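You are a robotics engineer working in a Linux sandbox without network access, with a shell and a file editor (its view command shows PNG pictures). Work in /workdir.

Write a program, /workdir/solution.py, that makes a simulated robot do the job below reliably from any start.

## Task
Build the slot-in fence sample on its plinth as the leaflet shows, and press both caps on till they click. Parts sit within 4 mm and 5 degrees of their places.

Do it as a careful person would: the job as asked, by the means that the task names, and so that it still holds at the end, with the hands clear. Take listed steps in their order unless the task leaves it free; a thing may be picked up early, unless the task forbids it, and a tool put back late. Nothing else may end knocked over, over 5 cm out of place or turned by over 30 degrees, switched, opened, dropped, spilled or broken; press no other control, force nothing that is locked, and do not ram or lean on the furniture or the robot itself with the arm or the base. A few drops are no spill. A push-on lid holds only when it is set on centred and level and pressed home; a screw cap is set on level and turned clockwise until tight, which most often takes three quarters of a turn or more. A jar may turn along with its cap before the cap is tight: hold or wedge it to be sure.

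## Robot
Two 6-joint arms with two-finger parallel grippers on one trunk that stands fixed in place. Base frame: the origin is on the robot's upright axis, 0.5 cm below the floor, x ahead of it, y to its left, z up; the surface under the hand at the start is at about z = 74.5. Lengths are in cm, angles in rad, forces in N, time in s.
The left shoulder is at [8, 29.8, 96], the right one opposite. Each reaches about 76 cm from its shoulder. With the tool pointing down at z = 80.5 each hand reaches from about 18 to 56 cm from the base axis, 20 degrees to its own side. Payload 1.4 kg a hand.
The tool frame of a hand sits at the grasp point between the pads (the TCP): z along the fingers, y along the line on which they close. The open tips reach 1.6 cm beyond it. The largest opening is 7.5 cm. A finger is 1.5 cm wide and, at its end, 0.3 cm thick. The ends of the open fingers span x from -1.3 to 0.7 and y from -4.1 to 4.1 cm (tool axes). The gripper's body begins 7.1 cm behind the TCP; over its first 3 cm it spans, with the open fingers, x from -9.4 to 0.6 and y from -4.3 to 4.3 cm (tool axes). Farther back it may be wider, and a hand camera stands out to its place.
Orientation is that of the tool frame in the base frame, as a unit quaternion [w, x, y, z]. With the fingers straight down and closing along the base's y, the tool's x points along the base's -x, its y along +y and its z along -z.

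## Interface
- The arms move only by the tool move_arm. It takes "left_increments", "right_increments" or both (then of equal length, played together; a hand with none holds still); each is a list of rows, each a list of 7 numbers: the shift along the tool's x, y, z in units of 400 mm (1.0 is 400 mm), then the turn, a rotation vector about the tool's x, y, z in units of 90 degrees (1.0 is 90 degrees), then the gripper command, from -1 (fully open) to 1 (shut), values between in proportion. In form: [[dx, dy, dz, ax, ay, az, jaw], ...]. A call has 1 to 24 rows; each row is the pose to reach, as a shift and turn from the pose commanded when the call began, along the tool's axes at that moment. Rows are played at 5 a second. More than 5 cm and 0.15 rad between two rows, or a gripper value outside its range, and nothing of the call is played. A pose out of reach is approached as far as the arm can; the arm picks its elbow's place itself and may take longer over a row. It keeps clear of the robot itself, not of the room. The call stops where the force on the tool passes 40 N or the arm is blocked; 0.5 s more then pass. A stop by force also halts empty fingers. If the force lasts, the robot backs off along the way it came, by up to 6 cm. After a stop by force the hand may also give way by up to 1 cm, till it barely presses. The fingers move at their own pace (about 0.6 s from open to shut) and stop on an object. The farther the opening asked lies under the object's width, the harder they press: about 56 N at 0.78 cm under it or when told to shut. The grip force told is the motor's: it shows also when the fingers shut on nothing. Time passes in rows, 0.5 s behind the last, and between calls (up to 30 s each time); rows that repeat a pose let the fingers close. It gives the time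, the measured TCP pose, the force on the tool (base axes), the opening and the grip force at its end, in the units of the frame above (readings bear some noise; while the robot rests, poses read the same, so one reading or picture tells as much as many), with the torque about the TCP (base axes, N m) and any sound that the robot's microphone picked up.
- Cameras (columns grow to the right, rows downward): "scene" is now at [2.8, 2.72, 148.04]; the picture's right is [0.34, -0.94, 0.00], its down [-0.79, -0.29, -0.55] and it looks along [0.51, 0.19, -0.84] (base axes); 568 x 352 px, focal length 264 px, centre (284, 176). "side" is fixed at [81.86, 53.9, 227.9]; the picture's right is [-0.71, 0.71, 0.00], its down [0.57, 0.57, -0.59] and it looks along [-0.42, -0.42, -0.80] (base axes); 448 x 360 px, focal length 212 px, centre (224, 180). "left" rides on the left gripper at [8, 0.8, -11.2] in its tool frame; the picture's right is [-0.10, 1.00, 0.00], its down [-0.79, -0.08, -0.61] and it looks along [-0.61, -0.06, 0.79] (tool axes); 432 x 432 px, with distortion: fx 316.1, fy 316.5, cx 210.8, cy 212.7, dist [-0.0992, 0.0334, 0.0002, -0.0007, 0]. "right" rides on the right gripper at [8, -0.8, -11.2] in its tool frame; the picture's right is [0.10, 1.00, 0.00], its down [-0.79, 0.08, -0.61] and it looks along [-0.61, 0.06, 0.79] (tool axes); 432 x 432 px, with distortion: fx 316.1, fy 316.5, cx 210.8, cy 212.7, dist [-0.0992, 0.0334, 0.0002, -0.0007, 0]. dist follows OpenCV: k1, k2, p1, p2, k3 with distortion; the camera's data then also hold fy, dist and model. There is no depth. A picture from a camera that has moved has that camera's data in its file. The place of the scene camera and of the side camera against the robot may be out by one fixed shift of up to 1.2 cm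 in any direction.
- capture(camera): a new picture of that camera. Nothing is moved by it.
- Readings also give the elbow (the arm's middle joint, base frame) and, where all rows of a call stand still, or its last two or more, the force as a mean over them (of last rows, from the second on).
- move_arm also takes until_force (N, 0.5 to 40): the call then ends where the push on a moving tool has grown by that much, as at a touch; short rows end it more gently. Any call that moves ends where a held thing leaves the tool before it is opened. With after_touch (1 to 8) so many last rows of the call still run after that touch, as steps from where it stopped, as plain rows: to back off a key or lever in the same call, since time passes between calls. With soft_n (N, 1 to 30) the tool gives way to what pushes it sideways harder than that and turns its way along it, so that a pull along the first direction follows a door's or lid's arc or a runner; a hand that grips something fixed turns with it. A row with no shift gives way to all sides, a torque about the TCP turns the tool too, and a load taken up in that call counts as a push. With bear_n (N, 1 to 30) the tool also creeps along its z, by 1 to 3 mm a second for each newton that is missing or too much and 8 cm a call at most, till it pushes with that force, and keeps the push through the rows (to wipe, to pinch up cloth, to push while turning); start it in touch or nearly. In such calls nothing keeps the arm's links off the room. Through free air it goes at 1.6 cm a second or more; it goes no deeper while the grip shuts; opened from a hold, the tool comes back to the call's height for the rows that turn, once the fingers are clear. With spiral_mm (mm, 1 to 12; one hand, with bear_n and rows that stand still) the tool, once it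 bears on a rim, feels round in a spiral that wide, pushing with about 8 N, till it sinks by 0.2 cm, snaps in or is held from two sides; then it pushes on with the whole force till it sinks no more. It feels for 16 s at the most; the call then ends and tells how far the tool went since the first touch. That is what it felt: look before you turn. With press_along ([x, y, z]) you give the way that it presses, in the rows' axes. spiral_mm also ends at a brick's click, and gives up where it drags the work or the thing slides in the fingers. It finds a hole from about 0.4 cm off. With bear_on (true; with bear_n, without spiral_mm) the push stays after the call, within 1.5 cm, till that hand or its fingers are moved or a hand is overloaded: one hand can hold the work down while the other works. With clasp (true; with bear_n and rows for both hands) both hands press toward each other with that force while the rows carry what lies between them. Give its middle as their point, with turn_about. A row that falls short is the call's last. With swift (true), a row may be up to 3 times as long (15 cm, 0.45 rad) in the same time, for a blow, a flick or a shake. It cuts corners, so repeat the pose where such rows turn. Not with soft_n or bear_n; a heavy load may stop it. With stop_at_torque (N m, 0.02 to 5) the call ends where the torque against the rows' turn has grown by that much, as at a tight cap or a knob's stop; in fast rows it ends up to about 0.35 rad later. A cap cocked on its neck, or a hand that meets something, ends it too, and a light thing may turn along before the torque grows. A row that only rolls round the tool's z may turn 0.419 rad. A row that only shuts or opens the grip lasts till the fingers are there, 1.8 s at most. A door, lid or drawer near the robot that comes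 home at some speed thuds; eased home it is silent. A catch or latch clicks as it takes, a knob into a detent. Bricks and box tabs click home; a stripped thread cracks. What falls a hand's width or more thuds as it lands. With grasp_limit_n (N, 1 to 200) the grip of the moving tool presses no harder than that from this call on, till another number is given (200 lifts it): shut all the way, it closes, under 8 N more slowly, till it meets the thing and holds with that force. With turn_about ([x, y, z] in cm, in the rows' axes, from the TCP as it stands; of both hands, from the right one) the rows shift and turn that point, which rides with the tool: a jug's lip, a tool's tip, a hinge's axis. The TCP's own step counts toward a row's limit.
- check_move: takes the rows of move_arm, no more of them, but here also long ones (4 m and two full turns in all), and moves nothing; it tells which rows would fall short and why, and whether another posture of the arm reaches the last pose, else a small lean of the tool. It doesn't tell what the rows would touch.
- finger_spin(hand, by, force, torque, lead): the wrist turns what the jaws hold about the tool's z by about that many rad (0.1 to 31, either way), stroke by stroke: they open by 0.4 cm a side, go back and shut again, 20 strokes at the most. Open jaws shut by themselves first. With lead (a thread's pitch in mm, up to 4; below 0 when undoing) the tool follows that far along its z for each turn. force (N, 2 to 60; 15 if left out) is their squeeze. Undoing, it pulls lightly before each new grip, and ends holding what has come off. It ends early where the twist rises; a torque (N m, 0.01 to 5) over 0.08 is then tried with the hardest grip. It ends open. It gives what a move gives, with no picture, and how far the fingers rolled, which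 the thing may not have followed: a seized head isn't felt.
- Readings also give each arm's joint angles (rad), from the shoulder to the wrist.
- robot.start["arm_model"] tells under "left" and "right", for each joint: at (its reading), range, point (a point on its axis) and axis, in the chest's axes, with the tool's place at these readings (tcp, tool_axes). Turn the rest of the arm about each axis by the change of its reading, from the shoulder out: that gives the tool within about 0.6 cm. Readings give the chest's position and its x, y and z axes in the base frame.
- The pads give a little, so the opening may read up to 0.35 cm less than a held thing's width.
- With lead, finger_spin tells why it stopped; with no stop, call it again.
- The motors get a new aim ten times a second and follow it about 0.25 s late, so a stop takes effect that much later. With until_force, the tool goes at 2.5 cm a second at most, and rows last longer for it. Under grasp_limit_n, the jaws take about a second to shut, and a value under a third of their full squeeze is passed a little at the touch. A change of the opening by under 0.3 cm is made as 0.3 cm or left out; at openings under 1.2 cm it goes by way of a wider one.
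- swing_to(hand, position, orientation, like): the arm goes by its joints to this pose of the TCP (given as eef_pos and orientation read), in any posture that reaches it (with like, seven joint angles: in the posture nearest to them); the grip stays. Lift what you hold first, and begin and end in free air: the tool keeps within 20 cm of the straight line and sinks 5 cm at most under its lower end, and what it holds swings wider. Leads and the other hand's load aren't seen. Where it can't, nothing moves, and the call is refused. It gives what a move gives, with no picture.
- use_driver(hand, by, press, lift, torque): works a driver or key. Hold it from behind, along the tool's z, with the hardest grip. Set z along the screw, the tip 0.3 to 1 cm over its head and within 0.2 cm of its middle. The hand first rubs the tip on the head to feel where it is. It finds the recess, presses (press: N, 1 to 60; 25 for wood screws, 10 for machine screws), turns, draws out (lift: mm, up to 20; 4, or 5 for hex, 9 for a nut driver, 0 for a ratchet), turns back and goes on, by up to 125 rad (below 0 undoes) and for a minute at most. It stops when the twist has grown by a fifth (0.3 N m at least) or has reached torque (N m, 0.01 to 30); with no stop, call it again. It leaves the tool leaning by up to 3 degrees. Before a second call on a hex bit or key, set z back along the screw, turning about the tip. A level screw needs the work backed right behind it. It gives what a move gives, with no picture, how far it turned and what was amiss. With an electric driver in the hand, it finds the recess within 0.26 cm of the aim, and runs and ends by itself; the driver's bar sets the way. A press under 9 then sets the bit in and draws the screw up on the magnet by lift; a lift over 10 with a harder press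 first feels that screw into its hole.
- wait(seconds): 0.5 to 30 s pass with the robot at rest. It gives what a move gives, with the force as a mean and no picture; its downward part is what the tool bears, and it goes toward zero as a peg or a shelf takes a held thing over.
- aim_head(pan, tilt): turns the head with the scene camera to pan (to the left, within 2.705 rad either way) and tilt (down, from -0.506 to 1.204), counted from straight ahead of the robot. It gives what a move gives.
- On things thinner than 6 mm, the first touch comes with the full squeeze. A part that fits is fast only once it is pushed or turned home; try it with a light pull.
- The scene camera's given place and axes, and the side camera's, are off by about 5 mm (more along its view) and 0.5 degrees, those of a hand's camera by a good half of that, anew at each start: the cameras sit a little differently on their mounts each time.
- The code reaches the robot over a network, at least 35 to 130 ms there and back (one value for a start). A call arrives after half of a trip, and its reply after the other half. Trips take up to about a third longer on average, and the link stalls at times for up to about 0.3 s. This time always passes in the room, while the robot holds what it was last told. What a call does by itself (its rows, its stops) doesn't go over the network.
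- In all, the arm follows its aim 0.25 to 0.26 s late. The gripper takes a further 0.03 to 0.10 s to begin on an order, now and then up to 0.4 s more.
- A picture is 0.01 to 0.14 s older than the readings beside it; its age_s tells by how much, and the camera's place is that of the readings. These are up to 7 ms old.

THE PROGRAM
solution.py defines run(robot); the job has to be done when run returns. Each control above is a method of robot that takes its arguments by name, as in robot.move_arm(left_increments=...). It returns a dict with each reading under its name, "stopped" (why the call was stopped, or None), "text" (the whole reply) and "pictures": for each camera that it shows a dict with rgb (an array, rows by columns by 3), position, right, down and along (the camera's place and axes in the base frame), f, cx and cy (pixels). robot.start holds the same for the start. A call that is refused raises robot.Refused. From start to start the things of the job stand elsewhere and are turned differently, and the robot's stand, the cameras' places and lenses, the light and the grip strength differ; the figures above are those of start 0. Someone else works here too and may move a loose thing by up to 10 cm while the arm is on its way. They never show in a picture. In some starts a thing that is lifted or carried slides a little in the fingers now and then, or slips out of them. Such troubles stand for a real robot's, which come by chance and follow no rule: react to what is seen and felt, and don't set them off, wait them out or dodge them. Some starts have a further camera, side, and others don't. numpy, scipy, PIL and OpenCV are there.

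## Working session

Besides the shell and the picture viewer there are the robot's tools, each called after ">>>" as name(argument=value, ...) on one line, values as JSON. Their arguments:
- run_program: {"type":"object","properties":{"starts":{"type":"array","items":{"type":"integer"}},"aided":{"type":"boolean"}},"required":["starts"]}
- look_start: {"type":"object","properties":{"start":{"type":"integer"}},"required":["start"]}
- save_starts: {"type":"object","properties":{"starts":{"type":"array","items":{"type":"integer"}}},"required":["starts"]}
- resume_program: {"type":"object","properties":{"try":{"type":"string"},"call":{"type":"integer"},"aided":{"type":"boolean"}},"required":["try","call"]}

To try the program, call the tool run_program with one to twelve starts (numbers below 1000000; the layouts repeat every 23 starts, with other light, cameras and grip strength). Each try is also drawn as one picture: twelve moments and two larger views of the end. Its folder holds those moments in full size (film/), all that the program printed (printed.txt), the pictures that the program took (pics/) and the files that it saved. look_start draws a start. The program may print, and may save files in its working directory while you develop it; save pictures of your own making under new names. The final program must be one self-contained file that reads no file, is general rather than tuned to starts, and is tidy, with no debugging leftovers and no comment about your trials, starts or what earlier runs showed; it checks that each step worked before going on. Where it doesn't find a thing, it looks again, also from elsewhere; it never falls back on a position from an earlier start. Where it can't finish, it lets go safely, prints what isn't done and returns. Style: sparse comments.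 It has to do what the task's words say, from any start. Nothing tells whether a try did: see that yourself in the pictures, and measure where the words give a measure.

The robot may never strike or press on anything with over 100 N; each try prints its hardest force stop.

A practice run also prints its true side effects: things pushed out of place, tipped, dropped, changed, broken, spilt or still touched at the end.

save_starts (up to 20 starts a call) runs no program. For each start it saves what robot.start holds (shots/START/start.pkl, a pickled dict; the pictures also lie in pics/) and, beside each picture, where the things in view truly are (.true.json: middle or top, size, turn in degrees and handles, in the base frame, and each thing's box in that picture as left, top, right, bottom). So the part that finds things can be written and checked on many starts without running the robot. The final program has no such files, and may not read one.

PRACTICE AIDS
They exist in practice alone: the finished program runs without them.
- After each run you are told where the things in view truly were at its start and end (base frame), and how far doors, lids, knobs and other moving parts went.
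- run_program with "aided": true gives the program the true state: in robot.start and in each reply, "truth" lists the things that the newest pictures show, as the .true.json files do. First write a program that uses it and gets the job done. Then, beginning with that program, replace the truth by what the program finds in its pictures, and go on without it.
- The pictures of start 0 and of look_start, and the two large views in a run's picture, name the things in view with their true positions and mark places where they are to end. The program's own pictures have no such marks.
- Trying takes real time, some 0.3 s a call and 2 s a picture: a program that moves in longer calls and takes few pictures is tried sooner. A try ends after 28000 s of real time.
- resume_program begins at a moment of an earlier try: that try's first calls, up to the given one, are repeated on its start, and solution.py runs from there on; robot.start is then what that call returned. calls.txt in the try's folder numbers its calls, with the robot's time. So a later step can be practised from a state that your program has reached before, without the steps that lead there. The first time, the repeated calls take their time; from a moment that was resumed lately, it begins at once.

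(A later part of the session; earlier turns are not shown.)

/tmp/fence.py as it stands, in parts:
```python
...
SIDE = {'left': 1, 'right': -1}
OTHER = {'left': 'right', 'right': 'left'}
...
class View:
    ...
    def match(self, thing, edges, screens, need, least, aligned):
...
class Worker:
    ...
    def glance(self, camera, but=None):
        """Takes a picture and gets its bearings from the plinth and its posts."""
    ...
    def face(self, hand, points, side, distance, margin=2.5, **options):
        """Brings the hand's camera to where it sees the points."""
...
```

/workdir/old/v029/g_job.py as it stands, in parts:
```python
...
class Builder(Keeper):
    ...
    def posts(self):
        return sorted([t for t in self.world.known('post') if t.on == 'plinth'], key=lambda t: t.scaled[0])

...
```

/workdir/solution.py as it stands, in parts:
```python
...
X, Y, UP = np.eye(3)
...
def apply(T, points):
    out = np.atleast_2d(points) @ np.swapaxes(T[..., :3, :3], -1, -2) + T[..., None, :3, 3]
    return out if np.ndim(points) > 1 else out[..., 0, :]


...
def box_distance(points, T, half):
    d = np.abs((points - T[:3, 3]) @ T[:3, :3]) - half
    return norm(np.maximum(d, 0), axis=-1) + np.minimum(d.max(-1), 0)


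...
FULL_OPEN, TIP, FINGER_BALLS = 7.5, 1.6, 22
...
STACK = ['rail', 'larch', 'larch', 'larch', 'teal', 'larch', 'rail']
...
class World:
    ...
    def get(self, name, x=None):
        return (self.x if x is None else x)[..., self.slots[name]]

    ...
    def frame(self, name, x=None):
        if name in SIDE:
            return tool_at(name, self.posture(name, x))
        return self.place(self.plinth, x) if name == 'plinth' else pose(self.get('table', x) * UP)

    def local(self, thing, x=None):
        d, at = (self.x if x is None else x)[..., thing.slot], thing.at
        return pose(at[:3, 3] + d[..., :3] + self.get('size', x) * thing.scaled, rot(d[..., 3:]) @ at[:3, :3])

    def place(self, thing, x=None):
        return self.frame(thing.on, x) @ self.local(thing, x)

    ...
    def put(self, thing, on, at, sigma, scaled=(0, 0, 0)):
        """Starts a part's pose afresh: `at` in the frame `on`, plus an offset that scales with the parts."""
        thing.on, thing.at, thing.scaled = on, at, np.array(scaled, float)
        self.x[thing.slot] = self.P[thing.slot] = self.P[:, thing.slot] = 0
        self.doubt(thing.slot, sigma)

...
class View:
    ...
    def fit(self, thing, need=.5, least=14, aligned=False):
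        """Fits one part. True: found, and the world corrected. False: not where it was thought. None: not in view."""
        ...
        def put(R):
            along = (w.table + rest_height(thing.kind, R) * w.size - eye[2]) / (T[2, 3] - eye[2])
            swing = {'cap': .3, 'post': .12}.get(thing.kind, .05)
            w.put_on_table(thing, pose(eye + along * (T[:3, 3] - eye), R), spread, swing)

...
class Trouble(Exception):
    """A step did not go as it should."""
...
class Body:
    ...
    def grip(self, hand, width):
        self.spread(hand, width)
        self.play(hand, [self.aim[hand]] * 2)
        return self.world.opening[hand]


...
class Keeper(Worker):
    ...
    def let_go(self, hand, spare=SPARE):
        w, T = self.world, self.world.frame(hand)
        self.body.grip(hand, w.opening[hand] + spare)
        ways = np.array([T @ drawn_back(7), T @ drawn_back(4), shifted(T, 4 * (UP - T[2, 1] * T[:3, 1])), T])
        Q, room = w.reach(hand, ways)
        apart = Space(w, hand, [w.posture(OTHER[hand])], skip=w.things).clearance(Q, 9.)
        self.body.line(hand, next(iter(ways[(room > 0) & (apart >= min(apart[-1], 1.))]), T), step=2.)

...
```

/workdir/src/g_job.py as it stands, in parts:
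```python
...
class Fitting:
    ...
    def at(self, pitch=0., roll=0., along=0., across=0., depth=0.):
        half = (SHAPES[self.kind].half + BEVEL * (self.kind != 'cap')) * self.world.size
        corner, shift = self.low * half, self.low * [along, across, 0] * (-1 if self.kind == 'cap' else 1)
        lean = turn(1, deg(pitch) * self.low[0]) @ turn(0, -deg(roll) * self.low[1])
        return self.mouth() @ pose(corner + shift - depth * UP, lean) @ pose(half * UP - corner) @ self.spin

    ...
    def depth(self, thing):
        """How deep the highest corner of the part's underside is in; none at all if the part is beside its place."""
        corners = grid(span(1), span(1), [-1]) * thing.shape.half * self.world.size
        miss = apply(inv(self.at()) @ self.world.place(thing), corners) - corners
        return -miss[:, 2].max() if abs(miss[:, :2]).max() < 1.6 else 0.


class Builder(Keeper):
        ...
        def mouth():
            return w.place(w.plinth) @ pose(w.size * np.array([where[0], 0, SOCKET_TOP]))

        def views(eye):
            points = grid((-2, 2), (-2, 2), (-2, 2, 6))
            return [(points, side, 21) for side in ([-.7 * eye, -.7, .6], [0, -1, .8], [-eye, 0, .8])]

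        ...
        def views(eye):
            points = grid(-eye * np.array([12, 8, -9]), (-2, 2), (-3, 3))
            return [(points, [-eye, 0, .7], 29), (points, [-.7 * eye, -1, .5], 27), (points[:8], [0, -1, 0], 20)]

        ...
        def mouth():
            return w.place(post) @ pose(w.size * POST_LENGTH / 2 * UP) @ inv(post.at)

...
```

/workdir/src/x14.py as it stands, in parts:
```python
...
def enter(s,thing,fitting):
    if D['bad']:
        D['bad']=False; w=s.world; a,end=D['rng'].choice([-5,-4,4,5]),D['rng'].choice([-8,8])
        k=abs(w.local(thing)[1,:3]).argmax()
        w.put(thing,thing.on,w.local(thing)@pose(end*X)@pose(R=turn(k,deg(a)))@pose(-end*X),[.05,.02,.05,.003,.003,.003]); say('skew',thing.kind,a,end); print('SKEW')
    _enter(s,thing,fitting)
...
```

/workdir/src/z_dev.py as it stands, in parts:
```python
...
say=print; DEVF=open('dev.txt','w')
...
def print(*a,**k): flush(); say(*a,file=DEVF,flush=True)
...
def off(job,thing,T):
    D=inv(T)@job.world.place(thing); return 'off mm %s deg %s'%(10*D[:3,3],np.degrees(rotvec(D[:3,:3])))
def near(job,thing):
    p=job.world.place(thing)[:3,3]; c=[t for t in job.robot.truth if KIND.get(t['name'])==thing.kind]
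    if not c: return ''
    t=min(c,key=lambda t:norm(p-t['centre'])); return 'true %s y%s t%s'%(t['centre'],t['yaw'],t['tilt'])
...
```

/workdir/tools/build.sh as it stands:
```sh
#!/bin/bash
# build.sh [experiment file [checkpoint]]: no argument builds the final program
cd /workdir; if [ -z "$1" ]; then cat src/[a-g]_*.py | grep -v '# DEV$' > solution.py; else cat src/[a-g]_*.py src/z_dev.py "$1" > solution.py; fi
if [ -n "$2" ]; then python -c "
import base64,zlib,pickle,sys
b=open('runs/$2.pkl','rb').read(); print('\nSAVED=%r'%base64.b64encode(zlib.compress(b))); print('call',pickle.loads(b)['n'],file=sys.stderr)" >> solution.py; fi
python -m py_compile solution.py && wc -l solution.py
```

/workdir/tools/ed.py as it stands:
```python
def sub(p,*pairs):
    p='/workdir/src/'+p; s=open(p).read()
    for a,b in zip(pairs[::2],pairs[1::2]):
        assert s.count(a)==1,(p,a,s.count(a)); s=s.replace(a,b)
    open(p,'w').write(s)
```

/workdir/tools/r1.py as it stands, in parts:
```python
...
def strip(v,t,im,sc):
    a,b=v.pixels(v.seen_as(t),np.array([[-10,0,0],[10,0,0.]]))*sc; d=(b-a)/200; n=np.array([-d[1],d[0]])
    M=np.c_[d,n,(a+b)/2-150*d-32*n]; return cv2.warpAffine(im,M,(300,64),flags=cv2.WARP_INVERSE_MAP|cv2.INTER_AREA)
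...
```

```bash
cd /workdir && sed -n 150,305p src/c_sight.py; sed -n 95,150p src/b_*.py | head -5; grep -n "def put\b" -A22 src/b_*.py; grep -n "def loosen" -A14 src/b_*.py
```

```text
            for trial in z + spread * self.rng.normal(size=(int(np.clip(8 * warp, 2, 40)), len(z))) * (warp > .5):
                u = self.pixels(self.seen_as(thing, x0 + L @ (trial - mean @ inv(C) @ mean.T @ trial)), points)
                score = self.evidence(thing, e, u, n, outline, radius) - prior
                if score.max() > best:
                    best, z, goal = score.max(), trial, np.round(u) + shifts.reshape(-1, 2)[score.argmax()]
        A, z = J.reshape(len(x0), -1).T / np.sqrt(len(e) / 4), np.zeros(len(x0))
        for _ in range(4):
            miss = (goal - self.pixels(self.seen_as(thing, x0 + L @ z), points)).ravel() / np.sqrt(len(e) / 4)
            z = z + np.linalg.solve(np.eye(len(z)) + A.T @ A, A.T @ miss - z)
        return z

    def fit(self, thing, need=.5, least=14, aligned=False):
        """Fits one part. True: found, and the world corrected. False: not where it was thought. None: not in view."""
        screens, ways = self.screens(thing), [(self, thing)]
        if (thing.kind, thing.on) == ('rail', 'table'):
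            ways.insert(0, (self.sheen, copy.copy(thing)))
            ways[0][1].shape = RAIL_TOP
        for view, model in ways:
            self.agreed = view.agreed = []
            ends = model.shape.ends & ((thing.kind, thing.on) != ('post', 'table'))
            ends &= len(view.marks(model, view.seen_as(model), screens, ~ends)[0]) >= least
            found = view.match(model, ~ends, screens, need, least, aligned)
            if found:
                self.ends_found = view.match(model, ends, screens, .7, 6, aligned)
                self.found.append(thing)
                break
        return found

    def fit_moved(self, thing, doubt, **demands):
        """Fits a part that may have been moved by this much. If it is not found, the belief stays as it was."""
        before = self.world.P.copy()
        self.world.loosen(thing, doubt)
        found = self.fit(thing, **demands)
        if not found:
            self.world.P = before
        return found

    def fit_best(self, thing, put, merit, guesses, to_beat=-np.inf, **demands):
        """Fits a part from each of the guesses that `put` sets up, and keeps the best fit, if there is any."""
        w, best = self.world, to_beat
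        start = chosen = w.x, w.P, self.agreed, dict(vars(thing))
        for guess in guesses:
            w.x, w.P = start[0].copy(), start[1].copy()
            put(guess)
            if self.fit(thing, **demands) and merit(guess) > best:
                best, chosen = merit(guess), (w.x, w.P, self.agreed, dict(vars(thing), found_by=self.camera))
            self.tried = getattr(self, 'tried', []) + [(guess, w.P is not start[1] and bool(self.agreed) and merit(guess))]  # DEV
        w.x, w.P, self.agreed = chosen[:3]
        vars(thing).update(chosen[3])
        return bool(best > to_beat)

    def likeness(self, thing):
        grooves = self.grooves(thing) if thing.kind == 'post' else 0
        return np.mean(self.agreed) + .05 * (thing.at[2, 2] == 1) + .08 * grooves

    def identify(self, thing, T, spread=2.):
        """Fits a part where a search has found it, in all the ways of lying there that look alike."""
        w, eye, belief = self.world, self.eye()[:3, 3], (self.world.x, self.world.P)

        def put(R):
            along = (w.table + rest_height(thing.kind, R) * w.size - eye[2]) / (T[2, 3] - eye[2])
            swing = {'cap': .3, 'post': .12}.get(thing.kind, .05)
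            w.put_on_table(thing, pose(eye + along * (T[:3, 3] - eye), R), spread, swing)

        found = self.fit_best(thing, put, lambda _: self.likeness(thing), lookalikes(thing.kind, T[:3, :3]),
                              need=.8 if thing is w.plinth else .5, least=10, aligned=thing.kind in STACK)
        if found and thing.kind == 'post' and spread > 1:
            T, (w.x, w.P), thing.on = w.place(thing), belief, None
            return self.identify(thing, T, .7)
        return found

    def identify_fallen(self, thing, T, belief, to_beat):
        """As identify, for a part that does not lie flat; it starts from an earlier belief."""
        w, middle, half = self.world, pose(thing.shape.block[0] * self.world.size), thing.shape.half * self.world.size

        def put(turns):
            w.x, w.P = belief[0].copy(), belief[1].copy()
            R = turn(1, turns[0] * np.pi) @ spun(thing.kind, turns[1])
            w.put(thing, 'table', inv(w.frame('table')) @ T @ middle @ pose(R=R) @ inv(middle), [.4] * 3 + [.06] * 3)

        def merit(_):
            *rise, height = abs(w.local(thing)[2])
            return self.likeness(thing) - (.02 if height + rise @ half > 2 * half[np.argmax(rise)] + 1.2 else .3)

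        guesses = grid(range(1 if thing.kind in STACK else 2), range(1 if thing.kind in ('rail', 'cap') else 2))
        return self.fit_best(thing, put, merit, guesses, to_beat, need=.6)

    def refind(self, thing, in_full_view=False):
        """Fits a held part, which may have swung about the fingertips or have slid far along its length."""
        w, tips, at = self.world, pose(.7 * TIP * UP), self.world.local(thing)

        def slide(way):
            w.x[thing.slot][:3] -= way * at[:3, thing.shape.half.argmax()]
            w.loosen(thing, np.array([.3, 0, .3, 0, .05, 0]) * bool(way), .5 * bool(way))

        def swing(angle):
            w.put(thing, thing.on, tips @ pose(R=turn(1, deg(angle))) @ inv(tips) @ at, [.6, .08, .6, .015, .1, .015])

        def merit(change):
            support = sum(self.agreed) - len(self.agreed) / 2
            return support - 9 * bool(change) + 20 * bool(in_full_view and self.ends_found)

        ways = range(-2, 7) if thing.kind == 'post' else range(-6, 7) if in_full_view and thing.kind in STACK else ()
        found = self.fit_best(thing, slide, merit, 1.5 * np.array(ways)) if ways else self.fit(thing)
        if found and thing.kind in STACK and np.mean(self.agreed) < .7:
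            if 'NOREFIT' in globals(): return found  # DEV
            self.fit_best(thing, swing, merit, (0, 0), merit(0) + 9, need=.75, least=20)
        return self.fit_best(thing, swing, merit, range(-60, 61, 12), need=.75, least=40) if found is False else found

    def grooves(self, post):
        """Above 0 if the post's grooved sides show a stripe and its flat sides none, below 0 if it is the other way."""
        total, level = 0., np.log(self.rgb.mean(-1) + 12)
        for k in range(4):
            D = self.seen_as(post) @ pose(R=turn(2, k * QUARTER))
            for x, z, normal in [(1.45, POST_LENGTH / 2, UP)] * 2 + [(POST_HALF, z, X) for z in (-3, 3, 9)]:
                u = self.pixels(D, grid([x], (-1.45, 0, 1.45), [z]))
                a, b, c = sample(level, u)[:, 0]
                facing = unit(inv(D)[:3, 3] - [x, 0, z]) @ normal > .25 and (u > 0).all() and (u < self.extent).all()
                total += (-1) ** k * facing * (abs(a - c) < .25) * (min(abs(b - a), abs(b - c), .4) - .12)
        self.groove = total  # DEV
        return total

    def match(self, thing, edges, screens, need, least, aligned):
        w = self.world
        marks = e, points, u, n, _ = self.marks(thing, self.seen_as(thing), screens, edges)
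        if len(e) < least:
            return None
        L = np.linalg.cholesky(w.P + 1e-14 * np.eye(len(w.x)))
        moves = ((self.pixels(self.seen_as(thing, w.x + 1e-3 * L.T), points) - u) * n).sum(-1) / 1e-3
        sigma = (1. if self.camera in SIDE else .5) if aligned else norm(moves, axis=0).max()
        z = self.coarse(thing, L, marks) if sigma > 2.5 else np.zeros(len(w.x))
        for reach in np.minimum((7, 4, 2.5, 2), 2 + 3 * sigma):
            D = self.seen_as(thing, w.x + L @ z)
            e, points, u, n, outline = self.marks(thing, D, screens, edges)
            if len(e) < least:
                return False
            offset, found = self.snap(thing, e, u, n, outline, np.full(len(e), reach))
            J = ((self.pixels(self.seen_as(thing, w.x + L @ z + 1e-3 * L.T), points) - u) * n).sum(-1).T / 1e-3
            goal, member = offset + J @ z, e == np.unique(e)[:, None]
            bias = EDGE_BIAS ** 2 + (MODEL_ERROR * self.f[0] / np.median(apply(D, points)[:, 2])) ** 2
            for _ in range(4):
                weight = found / (1 + ((goal - J @ z) / (.3 * reach)) ** 2) ** (1 if reach > 3 else 2) / EDGE_NOISE ** 2
                both = np.c_[J, goal]
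                sums = (member * weight) @ both
                H = (both.T * weight) @ both - (sums.T / (member @ weight + 1 / bias)) @ sums
                information = np.eye(len(z)) + H[:-1, :-1]
                z = np.linalg.solve(information, H[:-1, -1])
        agree = found * (abs(goal - J @ z) < .6 + 2 * np.sqrt(bias))
        self.agreed += list(agree)
        telling = outline if outline.sum() >= least / 2 else np.ones(len(e), bool)
        self.last = dict(u=u, n=n, offset=goal - J @ z, agree=agree, found=found, e=e, z=z @ z, sigma=sigma, support=agree[telling].mean())  # DEV
        if agree[telling].mean() < max(need, .45 + z @ z / 60):
            return False
        w.x, w.P = w.x + L @ z, L @ np.linalg.solve(information, L.T)
        return True

    return 0. if kind == 'plinth' else -(R[..., 2, :] @ SHAPES[kind].edges.reshape(-1, 3).T).min(-1)


def spun(kind, quarters):
    """Quarter turns about a part's own axis."""
218:    def put(self, thing, on, at, sigma, scaled=(0, 0, 0)):
219-        """Starts a part's pose afresh: `at` in the frame `on`, plus an offset that scales with the parts."""
220-        thing.on, thing.at, thing.scaled = on, at, np.array(scaled, float)
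221-        self.x[thing.slot] = self.P[thing.slot] = self.P[:, thing.slot] = 0
222-        self.doubt(thing.slot, sigma)
223-
224-    def put_on_table(self, thing, T, spread, swing):
225-        self.put(thing, 'table', pose(T[:3, 3] * [1, 1, 0], T[:3, :3]), [spread, spread, .01, .001, .001, swing],
226-                 rest_height(thing.kind, T[:3, :3]) * UP)
227-
228-    def known(self, kind=None):
229-        return [t for t in self.things if t.on and (t.on != 'plinth' or self.plinth.on) and kind in (None, t.kind)]
230-
231-    def held(self, hand):
232-        return next((t for t in self.things if t.on == hand), None)
233-
234-    def boxes(self, thing):
235-        T, s = self.place(thing), self.size
236-        if thing is not self.plinth:
237-            return [(T, thing.shape.half * s)]
238-        return [(T @ pose(s * np.array(middle)), s * np.array(half)) for middle, half in PLINTH_BOXES]
239-
240-
213:    def loosen(self, thing, sigma, lengthwise=0.):
214-        """Allows for the part having moved by this much, and along its length by more."""
215-        along = np.r_[self.local(thing)[:3, thing.shape.half.argmax()], 0, 0, 0] * lengthwise * thing.shape.ends.any()
216-        self.doubt(thing.slot, np.diag(np.square(sigma)) + np.outer(along, along))
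217-
218-    def put(self, thing, on, at, sigma, scaled=(0, 0, 0)):
219-        """Starts a part's pose afresh: `at` in the frame `on`, plus an offset that scales with the parts."""
220-        thing.on, thing.at, thing.scaled = on, at, np.array(scaled, float)
221-        self.x[thing.slot] = self.P[thing.slot] = self.P[:, thing.slot] = 0
222-        self.doubt(thing.slot, sigma)
223-
224-    def put_on_table(self, thing, T, spread, swing):
225-        self.put(thing, 'table', pose(T[:3, 3] * [1, 1, 0], T[:3, :3]), [spread, spread, .01, .001, .001, swing],
226-                 rest_height(thing.kind, T[:3, :3]) * UP)
227-
```

```bash
cd /workdir && python - <<'E'
import glob,re,collections
C=collections.Counter()
for f in sorted(glob.glob('runs/03[678]_*/dev.txt')):
    L=open(f).read().split('\n'); nobs=0
    for i,l in enumerate(L):
        if l.startswith('low'): nobs=0
        if l.startswith('  obs'): nobs+=1
        m=re.match(r'DEPTH (rail|larch|teal) (\S+)',l)
        if m:
            look=L[i-1]; k=m.group(1)
            st='fail' if f'| {k}!' in look else 'ok' if f'| {k} ' in look else 'none'
            nxt=next((x for x in L[i+1:] if x.startswith(('TROUBLE','SEATED'))),'')
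            C[nobs,st,re.sub('rail|larch|teal','bar',' '.join(nxt.split()[:5 if nxt.startswith('T') else 1]))]+=1
for k in sorted(C): print(k,C[k])
E
```

```text
(2, 'fail', 'SEATED') 1
(2, 'fail', 'TROUBLE the bar did not') 1
(2, 'none', 'SEATED') 28
(2, 'none', 'TROUBLE the bar did not') 1
(2, 'ok', 'SEATED') 156
(3, 'fail', 'TROUBLE the bar stuck in') 1
(3, 'none', 'SEATED') 37
(3, 'none', 'TROUBLE the bar did not') 3
(3, 'ok', 'SEATED') 29
```

```bash
cd /workdir && python - <<'E'
import glob,re,collections,numpy as np
C=collections.Counter()
for f in sorted(glob.glob('runs/03[678]_*/dev.txt')):
    L=open(f).read().split('\n'); nobs=0
    for i,l in enumerate(L):
        if l.startswith('low'): nobs=0; z=np.array(l.split('[')[-1].strip(']').split(),float)[:3]
        if l.startswith('  obs'): nobs+=1
        m=re.match(r'DEPTH (rail|larch|teal) (\S+)',l)
        if m: C[m.group(1)=='rail','top/bottom' if abs(z[1])>abs(z[2]) else 'faces',nobs]+=1
for k in sorted(C): print(k,C[k])
E
sed -n 78,165p src/g_job.py; grep -n "def close_up" -A14 src/f_find.py; grep -n "def box_distance" -A5 src/*.py; grep -n "def laden_balls" -A8 src/*.py
```

```text
(False, 'faces', 2) 6
(False, 'faces', 3) 1
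(False, 'top/bottom', 2) 142
(False, 'top/bottom', 3) 35
(True, 'faces', 2) 2
(True, 'top/bottom', 2) 37
(True, 'top/bottom', 3) 34
        return fittings[k], ahead

    def watch(self, thing, mouth, views, ahead):
        """Looks from one side after another till it is well known where the part is over its place."""
        w, eye, seen = self.world, OTHER[thing.on], False
        w.loosen(thing, HELD_DOUBT, .4)
        for post in self.posts():
            w.loosen(post, POST_PLAY)
        before = inv(mouth()) @ w.place(thing)  # DEV
        for points, side, distance in views(SIDE[eye]):
            try:
                self.face(eye, apply(mouth(), points * w.size), mouth()[:3, :3] @ side, distance,
                          spread=.25, own=[thing, w.plinth, *self.posts()], others=ahead)
            except NoViewpoint:
                continue
            view = self.glance(eye)
            seen |= bool(view.found and self.spot(view, thing))
            doubt = w.spread(lambda x: (inv(w.place(w.plinth, x)) @ w.place(thing, x))[..., :3, 3]).max()
            print('  obs', seen, '%.2f' % doubt, off(self, thing, mouth() @ before)); before = inv(mouth()) @ w.place(thing)  # DEV
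            if seen and doubt < .08:
                return
        if not seen or doubt > .3:
            raise Trouble(f'the {thing.kind} is not made out over its place')

    def enter(self, thing, fitting):
        path = [self.tool_for(thing, fitting.at(*row)) for row in fitting.entry for _ in range(2)]
        self.body.line(thing.on, path[0], step=.6)
        print('  start', off(self, thing, fitting.above()))  # DEV
        self.body.line(thing.on, *path[2:], step=.6, push=GENTLY)

    def insert(self, thing, mouth, spins, depths, views, need):
        """Gets a part into the mouth of its place, deeper than `need`, while the other hand's camera watches."""
        w = self.world
        fittings = [Fitting(w, thing.kind, mouth, spin, low) for spin in spins for low in grid((1, -1), (1, -1))]
        fitting, ahead = self.bring(thing, fittings, depths)
        self.watch(thing, mouth, views, ahead)
        self.enter(thing, fitting)
        print('  entered %.2f' % fitting.depth(thing), off(self, thing, fitting.at()))  # DEV
        w.loosen(thing, HELD_DOUBT / 2)
        for post in self.posts():
            w.loosen(post, 2 * POST_PLAY)
        astray = self.glance(OTHER[thing.on]).fit(thing) is False and thing.kind not in STACK
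        print('DEPTH', thing.kind, '%.2f' % fitting.depth(thing), off(self, thing, fitting.at()), near(self, thing))  # DEV
        if astray or fitting.depth(thing) < need:
            raise Trouble(f'the {thing.kind} did not go in')
        return fitting

    def set_post(self, post, where):
        w = self.world

        def mouth():
            return w.place(w.plinth) @ pose(w.size * np.array([where[0], 0, SOCKET_TOP]))

        def views(eye):
            points = grid((-2, 2), (-2, 2), (-2, 2, 6))
            return [(points, side, 21) for side in ([-.7 * eye, -.7, .6], [0, -1, .8], [-eye, 0, .8])]

        fitting = self.insert(post, mouth, (0, np.pi), [w.size * (SOCKET_TOP - SOCKET_FLOOR)], views, need=1.3)
        hand = post.on
        w.put(post, 'plinth', fitting.spin, [.05, .05, .03, .003, .003, .012], where)
        self.let_go(hand)

    def slide_in(self, bar, where):
        w, body = self.world, self.body

        def views(eye):
            points = grid(-eye * np.array([12, 8, -9]), (-2, 2), (-3, 3))
            return [(points, [-eye, 0, .7], 29), (points, [-.7 * eye, -1, .5], 27), (points[:8], [0, -1, 0], 20)]

        def tool(above):
            return self.tool_for(bar, self.slot(where[2] + above / w.size) @ fitting.spin)

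        depth = w.size * (POST_TOP + bar.shape.half[2] + BEVEL - where[2])
        depths = np.linspace(0, depth - 2.2, 3)
        fitting = self.insert(bar, lambda: self.slot(POST_TOP), (0, np.pi), depths, views, need=.6)
        hand, height = bar.on, depth - fitting.depth(bar)
        for _ in range(8):
            goal = max(height - 4.5, 1.2)
            body.line(hand, tool(goal), step=1.1, push=GENTLY / 2)
            height = depth - fitting.depth(bar)
            print('down %.2f %.2f' % (height, goal), off(self, bar, fitting.at(depth=depth - goal)))  # DEV
            if height < 2. and goal < 1.3:
                break
            if height > goal + 1.:  # More push would only wedge it.
                body.settle(hand, tool(height), push=0.)
        if height > 3.:
            raise Trouble(f'the {bar.kind} stuck in the grooves')
        w.put(bar, 'plinth', fitting.spin, [.1, .07, .03, .02, .003, .004], where)
86:    def close_up(self, hand, thing, side):
87-        """A picture of the whole part, taken from a somewhat different side after each failure."""
88-        w, half = self.world, thing.shape.half * self.world.size
89-        side = side + self.rng.normal(size=3) * [.5, .5, 0] * (thing.failures > 0)
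90-        own = [thing, w.plinth, *self.posts()] if thing.on == 'plinth' else [thing]
91-        self.face(hand, apply(w.place(thing), CORNERS * (half + 1.3)), side, 19 + half.max(), own=own, spread=.25)
92-        return self.glance(hand, thing)
93-
94-    def inspect(self, thing):
95-        """Finds a loose part afresh from close by, and checks its neighbours."""
96-        w, place = self.world, self.world.place(thing)[:3, 3]
97-        hand, far = nearer_hand(place), self.search(self.scene, thing)
98-        view, thing.on = self.close_up(hand, thing, unit(shoulder(hand) - place) + UP), None
99-        near, belief = self.search(view, thing), (w.x, w.P)
100-        found = any(view.identify(thing, guess) for guess in self.search(view).candidates(thing.kind, place, 5))
src/a_geo.py:93:def box_distance(points, T, half):
src/a_geo.py-94-    d = np.abs((points - T[:3, 3]) @ T[:3, :3]) - half
src/a_geo.py-95-    return norm(np.maximum(d, 0), axis=-1) + np.minimum(d.max(-1), 0)
src/a_geo.py-96-
src/a_geo.py-97-
src/a_geo.py-98-def ball_distance(centres, others, radii):
src/d_motion.py:44:def laden_balls(world, hand):
src/d_motion.py-45-    balls, held = hand_balls(hand, world.opening[hand] if world.held(hand) else FULL_OPEN), world.held(hand)
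src/d_motion.py-46-    return np.r_[balls, part_balls(held, world.local(held), world.size)] if held else balls
src/d_motion.py-47-
src/d_motion.py-48-
src/d_motion.py-49-class Space:
src/d_motion.py-50-    """The room that one arm has among all that is known; `others` are postures of the other arm to keep clear of."""
src/d_motion.py-51-
src/d_motion.py-52-    def __init__(self, world, hand, others=(), skip=(), balls=None, apart=.5):
```

```bash
cd /workdir/tools && python - <<'E'
from ed import sub
sub('g_job.py',
"fit(thing) is False and thing.kind not in STACK\n",
"fit(thing) is False\n        if globals().get('D', {}).pop('blind', 0): say('blind', astray); astray = False  # DEV\n",
"""        w.put(bar, 'plinth', fitting.spin, [.1, .07, .03, .02, .003, .004], where)
        self.let_go(hand, .7)
""",
"""        held = w.local(bar)
        w.put(bar, 'plinth', fitting.spin, [.1, .07, .03, .02, .003, .004], where)
        self.let_go(hand, .7)
        away = box_distance(apply(w.frame(hand), TIP * UP), w.place(bar), bar.shape.half * w.size)
        print('away %.1f' % away)  # DEV
        if away > 1.5 and body.grip(hand, 0) > 1.:  # A bar that missed a groove rides along on the lower finger.
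            w.put(bar, hand, held, [.6, .08, .6, .015, .1, .015])
            raise Trouble(f'the {bar.kind} has come along with the hand')
""")
E
cd .. && sed -e "s/choice(\[-5,-4,4,5\])/choice([-11,-10,10,11])/" -e "s/D\['bad'\]=False; w=s.world;/D['bad']=False; D['blind']=True; w=s.world;/" -e "s/^STEPS=5/STEPS=6/" src/x14.py > src/x15.py && tools/build.sh src/x15.py && grep -n "^D *=\|^D\b" solution.py; grep -n "^TIP\|TIP," src/*.py | head -3
```

```text
2050 solution.py
src/a_geo.py:125:FULL_OPEN, TIP, FINGER_BALLS = 7.5, 1.6, 22
```

>>> run_program(starts=[217,140,141,142,143,144], aided=true)

```text
start 217: the program ran to its end; ended at 1477 s after 606 calls; force stops 0; side effects: none; picture: runs/046_start217/film.png
truly, at the start (base frame, cm): fence plinth middle [52.5, 21.3, 76.3], turned -79.0 degrees; grooved post middle [61.6, 50.0, 85.5], turned -49.0 degrees; grooved post middle [62.4, -0.2, 85.5], turned -39.0 degrees; fence rail middle [37.9, 54.8, 74.4], turned -97.0 degrees; larch slat middle [36.4, -5.5, 75.0], turned -92.0 degrees; larch slat middle [26.3, 47.4, 75.0], turned -71.0 degrees; larch slat middle [57.6, -12.2, 75.0], turned -67.0 degrees; teal slat middle [52.4, 56.7, 75.0], turned -79.0 degrees; larch slat middle [47.6, 55.5, 75.0], turned -78.0 degrees; fence rail middle [51.5, -10.6, 74.4], turned -76.0 degrees; pyramid cap middle [36.0, 25.1, 74.6], turned -107.0 degrees; pyramid cap middle [37.8, 14.6, 74.6], turned -80.0 degrees; fence sample leaflet middle [74.9, 20.4, 85.8], turned -86.0 degrees
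truly, at the end (base frame, cm): fence plinth middle [52.5, 21.3, 76.3], turned -79.0 degrees; grooved post middle [50.4, 32.8, 88.3], turned -80.0 degrees; grooved post middle [54.6, 9.8, 88.3], turned -79.0 degrees; fence rail middle [37.9, 54.8, 74.4], turned -97.0 degrees; larch slat middle [52.5, 21.2, 83.0], turned -79.0 degrees; larch slat middle [64.0, 21.2, 74.4], turned -85.0 degrees; larch slat middle [52.5, 21.2, 86.1], turned -79.0 degrees; teal slat middle [52.4, 56.7, 75.0], turned -79.0 degrees; larch slat middle [49.9, 55.6, 75.0], turned -77.0 degrees; fence rail middle [52.5, 21.2, 80.4], turned 101.0 degrees; pyramid cap middle [36.0, 25.1, 74.6], turned -107.0 degrees; pyramid cap middle [37.8, 14.6, 74.6], turned -80.0 degrees
T2: rail is not made out over its place
skew rail 11 8
blind False
T2: rail did not go in
T3: stopped in row 4 (left hand): held thing left tool; commanded pose is 
skew larch -11 8
blind True
T3: larch did not go in
skew larch 10 8
blind True
T4: larch is not in its place
T5: there is no way to take larch
T5: there is no way to take larch
T5: stopped in row 4 (left hand): held thing left tool; commanded pose is 
T5: there is no way to take larch
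T5: there is no way to take larch
T5: there is no way to take larch
T5: there is no way to take larch
T5: there is no way to take larch
T5: there is no way to take larch
T5: there is no way to take larch
GAVE UP there is no way to take the larch
done 5 calls 606 looks 149 real 1726

start 140: the program ran to its end; ended at 1085 s after 477 calls; force stops 0; side effects: none; picture: runs/046_start140/film.png
truly, at the start (base frame, cm): fence plinth middle [54.1, 25.4, 76.3], turned -78.0 degrees; grooved post middle [56.6, 54.6, 84.8], turned -96.0 degrees; grooved post middle [74.5, 4.8, 84.8], turned -57.0 degrees; fence rail middle [28.1, 37.1, 74.5], turned -70.0 degrees; larch slat middle [49.2, -1.4, 75.1], turned -72.0 degrees; larch slat middle [35.0, 53.6, 75.1], turned -74.0 degrees; larch slat middle [58.4, -7.8, 75.1], turned -71.0 degrees; teal slat middle [44.3, 55.6, 75.1], turned -76.0 degrees; larch slat middle [48.3, 57.7, 75.1], turned -71.0 degrees; fence rail middle [38.1, -4.7, 74.5], turned -91.0 degrees; pyramid cap middle [41.6, 32.3, 74.7], turned -92.0 degrees; pyramid cap middle [37.1, 21.4, 74.7], turned -75.0 degrees; fence sample leaflet middle [74.7, 32.2, 86.0], turned -81.0 degrees
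truly, at the end (base frame, cm): fence plinth middle [54.1, 25.4, 76.3], turned -77.0 degrees; grooved post middle [51.8, 36.0, 87.4], turned -78.0 degrees; grooved post middle [56.5, 14.8, 87.4], turned -77.0 degrees; fence rail middle [28.1, 37.1, 74.5], turned -70.0 degrees; larch slat middle [54.1, 25.4, 82.5], turned -78.0 degrees; larch slat middle [54.1, 25.3, 88.4], turned 103.0 degrees; larch slat middle [54.2, 25.3, 85.4], turned -77.0 degrees; teal slat middle [44.3, 55.6, 75.1], turned -76.0 degrees; larch slat middle [48.3, 57.7, 75.1], turned -71.0 degrees; fence rail middle [54.1, 25.4, 80.1], turned -77.0 degrees; pyramid cap middle [41.4, 33.1, 74.7], turned -94.0 degrees; pyramid cap middle [37.1, 21.4, 74.7], turned -75.0 degrees
T1: stopped in row 2 (right hand): held thing left tool; commanded pose is
skew rail 11 -8
blind False
T2: rail has come along with hand
skew larch -11 -8
blind True
T3: larch did not go in
skew larch -10 -8
blind False
T4: larch did not go in
skew larch -10 -8
blind True
T5: larch is not in its place
done 6 calls 477 looks 111 real 1283

start 141: the program ran to its end; ended at 915 s after 404 calls; force stops 0; side effects: none; picture: runs/046_start141/film.png
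truly, at the start (base frame, cm): fence plinth middle [56.4, 16.2, 76.5], turned -78.0 degrees; grooved post middle [62.2, 40.4, 85.5], turned -122.0 degrees; grooved post middle [62.3, -7.2, 85.5], turned -80.0 degrees; fence rail middle [45.0, 47.5, 74.5], turned -86.0 degrees; larch slat middle [40.6, -7.4, 75.2], turned -52.0 degrees; larch slat middle [27.4, 31.5, 75.2], turned -120.0 degrees; larch slat middle [57.5, -15.5, 75.2], turned -85.0 degrees; teal slat middle [50.3, 48.8, 75.2], turned -80.0 degrees; larch slat middle [55.9, 47.4, 75.2], turned -84.0 degrees; fence rail middle [50.8, -18.2, 74.5], turned -84.0 degrees; pyramid cap middle [42.5, 22.7, 74.7], turned -100.0 degrees; pyramid cap middle [43.7, 7.6, 74.7], turned -74.0 degrees
truly, at the end (base frame, cm): fence plinth middle [56.4, 16.2, 76.5], turned -78.0 degrees; grooved post middle [53.8, 27.5, 88.4], turned -78.0 degrees; grooved post middle [58.8, 4.9, 88.4], turned -77.0 degrees; fence rail middle [45.0, 47.5, 74.5], turned -86.0 degrees; larch slat middle [56.3, 16.1, 83.1], turned -77.0 degrees; larch slat middle [56.4, 16.1, 86.2], turned -77.0 degrees; larch slat middle [56.3, 16.2, 89.4], turned 103.0 degrees; teal slat middle [50.3, 48.8, 75.2], turned -80.0 degrees; larch slat middle [55.9, 47.4, 75.2], turned -84.0 degrees; fence rail middle [56.3, 16.3, 80.5], turned 103.0 degrees; pyramid cap middle [42.5, 22.7, 74.7], turned -100.0 degrees; pyramid cap middle [43.7, 7.6, 74.7], turned -74.0 degrees
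skew rail 10 8
blind False
T2: rail did not go in
skew larch -11 -8
blind False
T3: larch did not go in
skew larch -11 -8
blind True
T4: larch did not go in
skew larch -11 -8
blind False
T5: larch did not go in
T5: larch lay badly in hand
done 6 calls 404 looks 102 real 1163

start 142: the program ran to its end; ended at 1115 s after 483 calls; force stops 0; side effects: none; picture: runs/046_start142/film.png
truly, at the start (base frame, cm): fence plinth middle [53.9, 22.6, 76.1], turned -76.0 degrees; grooved post middle [57.9, 46.8, 84.6], turned -98.0 degrees; grooved post middle [67.1, -6.1, 84.6], turned -68.0 degrees; fence rail middle [40.7, 53.8, 74.3], turned -76.0 degrees; larch slat middle [38.4, -1.7, 74.9], turned -113.0 degrees; larch slat middle [26.3, 43.4, 74.9], turned -115.0 degrees; larch slat middle [59.7, -11.3, 74.9], turned -82.0 degrees; teal slat middle [45.9, 54.4, 74.9], turned -85.0 degrees; larch slat middle [51.1, 53.2, 74.9], turned -79.0 degrees; fence rail middle [52.4, -8.1, 74.3], turned -74.0 degrees; pyramid cap middle [39.9, 33.1, 74.5], turned -102.0 degrees; pyramid cap middle [43.0, 15.1, 74.5], turned -43.0 degrees
truly, at the end (base frame, cm): fence plinth middle [53.9, 22.6, 76.1], turned -76.0 degrees; grooved post middle [51.4, 33.0, 87.2], turned -76.0 degrees; grooved post middle [56.5, 12.0, 87.2], turned -76.0 degrees; fence rail middle [53.9, 22.6, 79.9], turned 104.0 degrees; larch slat middle [53.9, 22.4, 82.2], turned -76.0 degrees; larch slat middle [53.9, 22.4, 85.2], turned -76.0 degrees; larch slat middle [53.9, 22.4, 88.1], turned -76.0 degrees; teal slat middle [45.9, 54.4, 74.9], turned -85.0 degrees; larch slat middle [51.1, 53.2, 74.9], turned -79.0 degrees; fence rail middle [48.3, -6.1, 74.3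], turned -80.0 degrees; pyramid cap middle [39.9, 33.1, 74.5], turned -102.0 degrees; pyramid cap middle [42.5, 15.7, 74.5], turned -39.0 degrees
skew rail -11 8
blind False
T2: rail is not in its place
T2: there is no way to take rail
T2: there is no way to take rail
T2: there is no way to take rail
T2: right arm fell short
T2: rail lay badly in hand
skew larch -11 -8
blind True
T3: larch did not go in
skew larch 11 -8
blind True
T4: larch did not go in
skew larch 11 8
blind True
T5: larch did not go in
done 6 calls 476 looks 112 real 1380

start 143: the program ran to its end; ended at 1217 s after 533 calls; force stops 0; side effects: none; picture: runs/046_start143/film.png
truly, at the start (base frame, cm): fence plinth middle [56.5, 16.0, 77.5], turned -93.0 degrees; grooved post middle [61.6, 46.2, 86.2], turned -97.0 degrees; grooved post middle [63.1, -7.2, 86.2], turned -51.0 degrees; fence rail middle [44.2, 48.2, 75.7], turned -96.0 degrees; larch slat middle [44.8, -5.8, 76.3], turned -83.0 degrees; larch slat middle [31.5, 33.6, 76.3], turned -74.0 degrees; larch slat middle [56.9, -17.5, 76.3], turned -83.0 degrees; teal slat middle [49.8, 51.7, 76.3], turned -82.0 degrees; larch slat middle [55.1, 50.6, 76.3], turned -81.0 degrees; fence rail middle [50.4, -16.6, 75.7], turned -80.0 degrees; pyramid cap middle [41.5, 26.0, 75.9], turned -64.0 degrees; pyramid cap middle [40.1, 17.0, 75.9], turned -105.0 degrees
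truly, at the end (base frame, cm): fence plinth middle [56.5, 16.0, 77.5], turned -93.0 degrees; grooved post middle [57.1, 27.1, 88.9], turned -93.0 degrees; grooved post middle [55.9, 4.9, 88.9], turned -93.0 degrees; fence rail middle [44.2, 48.2, 75.7], turned -96.0 degrees; larch slat middle [69.7, 16.6, 75.7], turned -84.0 degrees; larch slat middle [56.5, 15.9, 83.8], turned -93.0 degrees; larch slat middle [56.4, 15.8, 86.9], turned -93.0 degrees; teal slat middle [49.8, 51.7, 76.3], turned -82.0 degrees; larch slat middle [56.5, 15.9, 89.9], turned 87.0 degrees; fence rail middle [56.5, 15.9, 81.4], turned -93.0 degrees; pyramid cap middle [41.5, 26.0, 75.9], turned -64.0 degrees; pyramid cap middle [40.1, 17.0, 75.9], turned -105.0 degrees
skew rail 10 -8
blind True
T2: rail did not go in
skew larch -11 -8
blind True
T3: larch is not in its place
skew larch -10 -8
blind False
T4: larch did not go in
T4: larch is not made out over its place
T5: there is no way to take larch
T5: there is no way to take larch
skew larch -10 8
blind True
T5: larch did not go in
done 6 calls 533 looks 138 real 1423

start 144: the program ran to its end; ended at 1055 s after 461 calls; force stops 0; side effects: none; picture: runs/046_start144/film.png
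truly, at the start (base frame, cm): fence plinth middle [59.6, 3.9, 77.0], turned -97.0 degrees; grooved post middle [69.4, 34.1, 86.3], turned -124.0 degrees; grooved post middle [57.7, -25.9, 86.3], turned -94.0 degrees; fence rail middle [51.4, 34.7, 75.0], turned -97.0 degrees; larch slat middle [45.0, -16.0, 75.6], turned -96.0 degrees; larch slat middle [34.7, 29.5, 75.6], turned -96.0 degrees; larch slat middle [50.9, -29.4, 75.6], turned -98.0 degrees; teal slat middle [58.2, 35.5, 75.6], turned -97.0 degrees; larch slat middle [62.3, 35.7, 75.6], turned -95.0 degrees; fence rail middle [36.4, -23.6, 75.0], turned -93.0 degrees; pyramid cap middle [45.2, 8.4, 75.2], turned -78.0 degrees; pyramid cap middle [39.9, 0.0, 75.2], turned -103.0 degrees
truly, at the end (base frame, cm): fence plinth middle [59.6, 3.9, 77.0], turned -97.0 degrees; grooved post middle [60.9, 15.8, 89.2], turned -97.0 degrees; grooved post middle [58.2, -7.8, 89.2], turned -97.0 degrees; fence rail middle [59.5, 3.8, 81.1], turned 83.0 degrees; larch slat middle [59.5, 4.1, 87.0], turned -97.0 degrees; larch slat middle [59.5, 3.9, 83.7], turned -97.0 degrees; larch slat middle [59.5, 3.9, 90.2], turned -97.0 degrees; teal slat middle [58.2, 35.5, 75.6], turned -97.0 degrees; larch slat middle [62.3, 35.7, 75.6], turned -95.0 degrees; fence rail middle [28.0, 9.6, 75.0], turned -82.0 degrees; pyramid cap middle [45.2, 8.4, 75.2], turned -78.0 degrees; pyramid cap middle [39.9, 0.0, 75.2], turned -103.0 degrees
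T2: stopped in row 4 (right hand): held thing left tool; commanded pose is
T2: stopped in row 8 (right hand): held thing left tool; commanded pose is
skew rail 10 -8
blind False
T2: rail did not go in
T2: rail has shifted in fingers
skew larch 11 -8
blind False
T3: larch did not go in
skew larch 10 -8
blind True
T4: larch did not go in
skew larch 11 8
blind False
T5: larch did not go in
done 6 calls 461 looks 117 real 1289
```

```bash
cd /workdir && python - <<'E'
import glob,re,collections
for f in sorted(glob.glob('runs/046_*/dev.txt')):
    L=open(f).read().split('\n'); nobs=0
    for i,l in enumerate(L):
        if l.startswith('low'): nobs=0; sk=False
        if l.startswith('SKEW'): sk=True
        if l.startswith('  obs'): nobs+=1
        m=re.match(r'DEPTH (rail|larch|teal) (\S+)',l)
        if m and sk:
            look=L[i-1]; k=m.group(1)
            nxt=next((x for x in L[i+1:] if x.startswith(('TROUBLE','SEATED'))),'')
            print(f[14:17],look.split()[1],nobs,k,m.group(2),(look.split('| '+k)+['-'])[1][:28],'/',l.split('true')[-1],'/',nxt[12:40])
E
grep -h "^away" runs/046_*/dev.txt | sort | uniq -c | awk '{printf "%s×%s ",$1,$3}'
```

```text
140 47 3 rail 2.09 - /  [52.6, 24.7, 97.5] y-88.0 t1 / rail has come along with the
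140 63 2 larch -0.04 ! n55 s3.3 0.53 z5 /  [55.4, 26.2, 100.3] y-70.0 t2 / larch did not go in
140 79 2 larch 0.24  n34 s3.0 0.60 z0 +! n42 s2. /  [55.5, 25.8, 99.6] y-68.0 t2 / larch did not go in
140 95 2 larch 2.16 ! n63 s3.1 0.33 z16 /  [52.5, 25.3, 97.8] y114.0 t1 /  0.8 off mm [  0.03   8.22 -
141 42 3 rail -0.31  n37 s3.1 0.62 z10 +! n30 s2 /  [55.0, 16.0, 100.8] y93.0 t2 / rail did not go in
141 59 3 larch 0.31  n20 s3.5 0.80 z0 + n29 s2.5 /  [57.9, 16.6, 101.5] y-67.0 t2 / larch did not go in
141 74 2 larch -3.12 ! n70 s2.6 0.35 z0 /  [57.4, 16.5, 105.1] y-67.0 t7 / larch did not go in
141 89 2 larch -0.09 - /  [57.1, 15.5, 101.6] y-67.0 t3 / larch did not go in
142 43 3 rail 2.18  n38 s4.4 0.92 z12 /  [52.4, 22.4, 97.1] y-65.0 t1 / 0.8 off mm [-1.92 -9.06 -5.8
142 74 2 larch 0.14 ! n66 s2.9 0.32 z0 /  [54.6, 23.7, 99.9] y-65.0 t2 / larch did not go in
142 89 2 larch 0.52 ! n98 s2.7 0.30 z0 /  [52.3, 22.3, 99.3] y-87.0 t2 / larch did not go in
142 104 2 larch 0.56 ! n88 s2.9 0.38 z11 /  [55.4, 22.9, 99.6] y-87.0 t2 / larch did not go in
143 42 2 rail 0.28 ! n79 s3.1 0.32 z4 /  [55.1, 16.4, 101.3] y-103.0 t1 / rail did not go in
143 58 2 larch 1.80 ! n70 s2.7 0.24 z5 /  [58.2, 15.7, 100.2] y-83.0 t0 / larch is not in its place
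143 92 3 larch -0.09 - /  [55.0, 16.1, 101.7] y96.0 t3 / larch did not go in
143 130 2 larch 0.44 ! n69 s2.7 0.20 z14 /  [58.0, 16.0, 101.5] y96.0 t1 / larch did not go in
144 50 2 rail 0.34  n36 s2.3 0.60 z1 +! n25 s2. /  [58.2, 4.2, 101.9] y-106.0 t91 / rail did not go in
144 76 2 larch 0.33  n46 s2.4 0.82 z4 +! n29 s1. /  [58.1, 4.4, 102.5] y-107.0 t2 / larch did not go in
144 93 3 larch 0.51 ! n28 s3.1 0.70 z23 /  [58.1, 4.2, 102.5] y-106.0 t3 / larch did not go in
144 108 2 larch 0.17 - /  [61.0, 3.8, 102.6] y-107.0 t3 / larch did not go in
217 48 3 rail 0.15 - /  [53.8, 21.3, 101.4] y-92.0 t1 / rail did not go in
217 74 3 larch 0.27 ! n26 s3.7 0.42 z3 /  [51.1, 21.1, 101.7] y-68.0 t3 / larch did not go in
217 90 2 larch 1.71 ! n71 s3.1 0.34 z5 /  [54.1, 21.6, 100.2] y-89.0 t0 /  0.8 off mm [ -0.04  -4.24 -
1×1.9 1×3.8 1×4.0 1×4.2 1×4.6 1×4.7 6×5.0 1×5.1 2×5.2 3×5.3 3×5.4 1×5.5 2×5.6 1×6.2 1×6.5 1×6.8 1×7.7 
```

```bash
cd /workdir/tools && python - <<'E'
from ed import sub
sub('g_job.py',
'''    def watch(self, thing, mouth, views, ahead):
        """Looks from one side after another till it is well known where the part is over its place."""
        w, eye, seen = self.world, OTHER[thing.on], False
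''',
'''    def looks(self, thing, mouth, views, ahead):
        """Pictures of a held part's place, taken by the other hand from one side after another."""
        w, eye = self.world, OTHER[thing.on]
        for points, side, distance in views(SIDE[eye]):
            try:
                self.face(eye, apply(mouth(), points * w.size), mouth()[:3, :3] @ side, distance,
                          spread=.25, own=[thing, w.plinth, *self.posts()], others=ahead)
            except NoViewpoint:
                continue
            yield self.glance(eye)

    def watch(self, thing, mouth, views, ahead):
        """Looks till it is well known where the part is over its place."""
        w, seen = self.world, False
''',
'''        for points, side, distance in views(SIDE[eye]):
            try:
                self.face(eye, apply(mouth(), points * w.size), mouth()[:3, :3] @ side, distance,
                          spread=.25, own=[thing, w.plinth, *self.posts()], others=ahead)
            except NoViewpoint:
                continue
            view = self.glance(eye)
''',
'''        for view in self.looks(thing, mouth, views, ahead):
''',
'''            raise Trouble(f'the {thing.kind} did not go in')
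''',
'''            raise Trouble(f'the {thing.kind} did not go in')
        along = thing.kind in STACK and next(self.looks(thing, mouth, views, ahead), None)
        if along and along.fit(thing) is False:
            raise Trouble(f'one end of the {thing.kind} has missed its groove')
        print('ALONG', thing.kind, '%.2f' % fitting.depth(thing), off(self, thing, fitting.at()), near(self, thing))  # DEV
''',
"""        if globals().get('D', {}).pop('blind', 0): say('blind', astray); astray = False  # DEV
""",
"""        if globals().get('D', {}).pop('blind', 0): say('blind', astray, '%.1f' % fitting.depth(thing)); astray, need = False, -9  # DEV
""")
E
cd .. && sed -i "s/^STEPS=6/STEPS=5/" src/x15.py && tools/build.sh src/x15.py
```

```text
2059 solution.py
```

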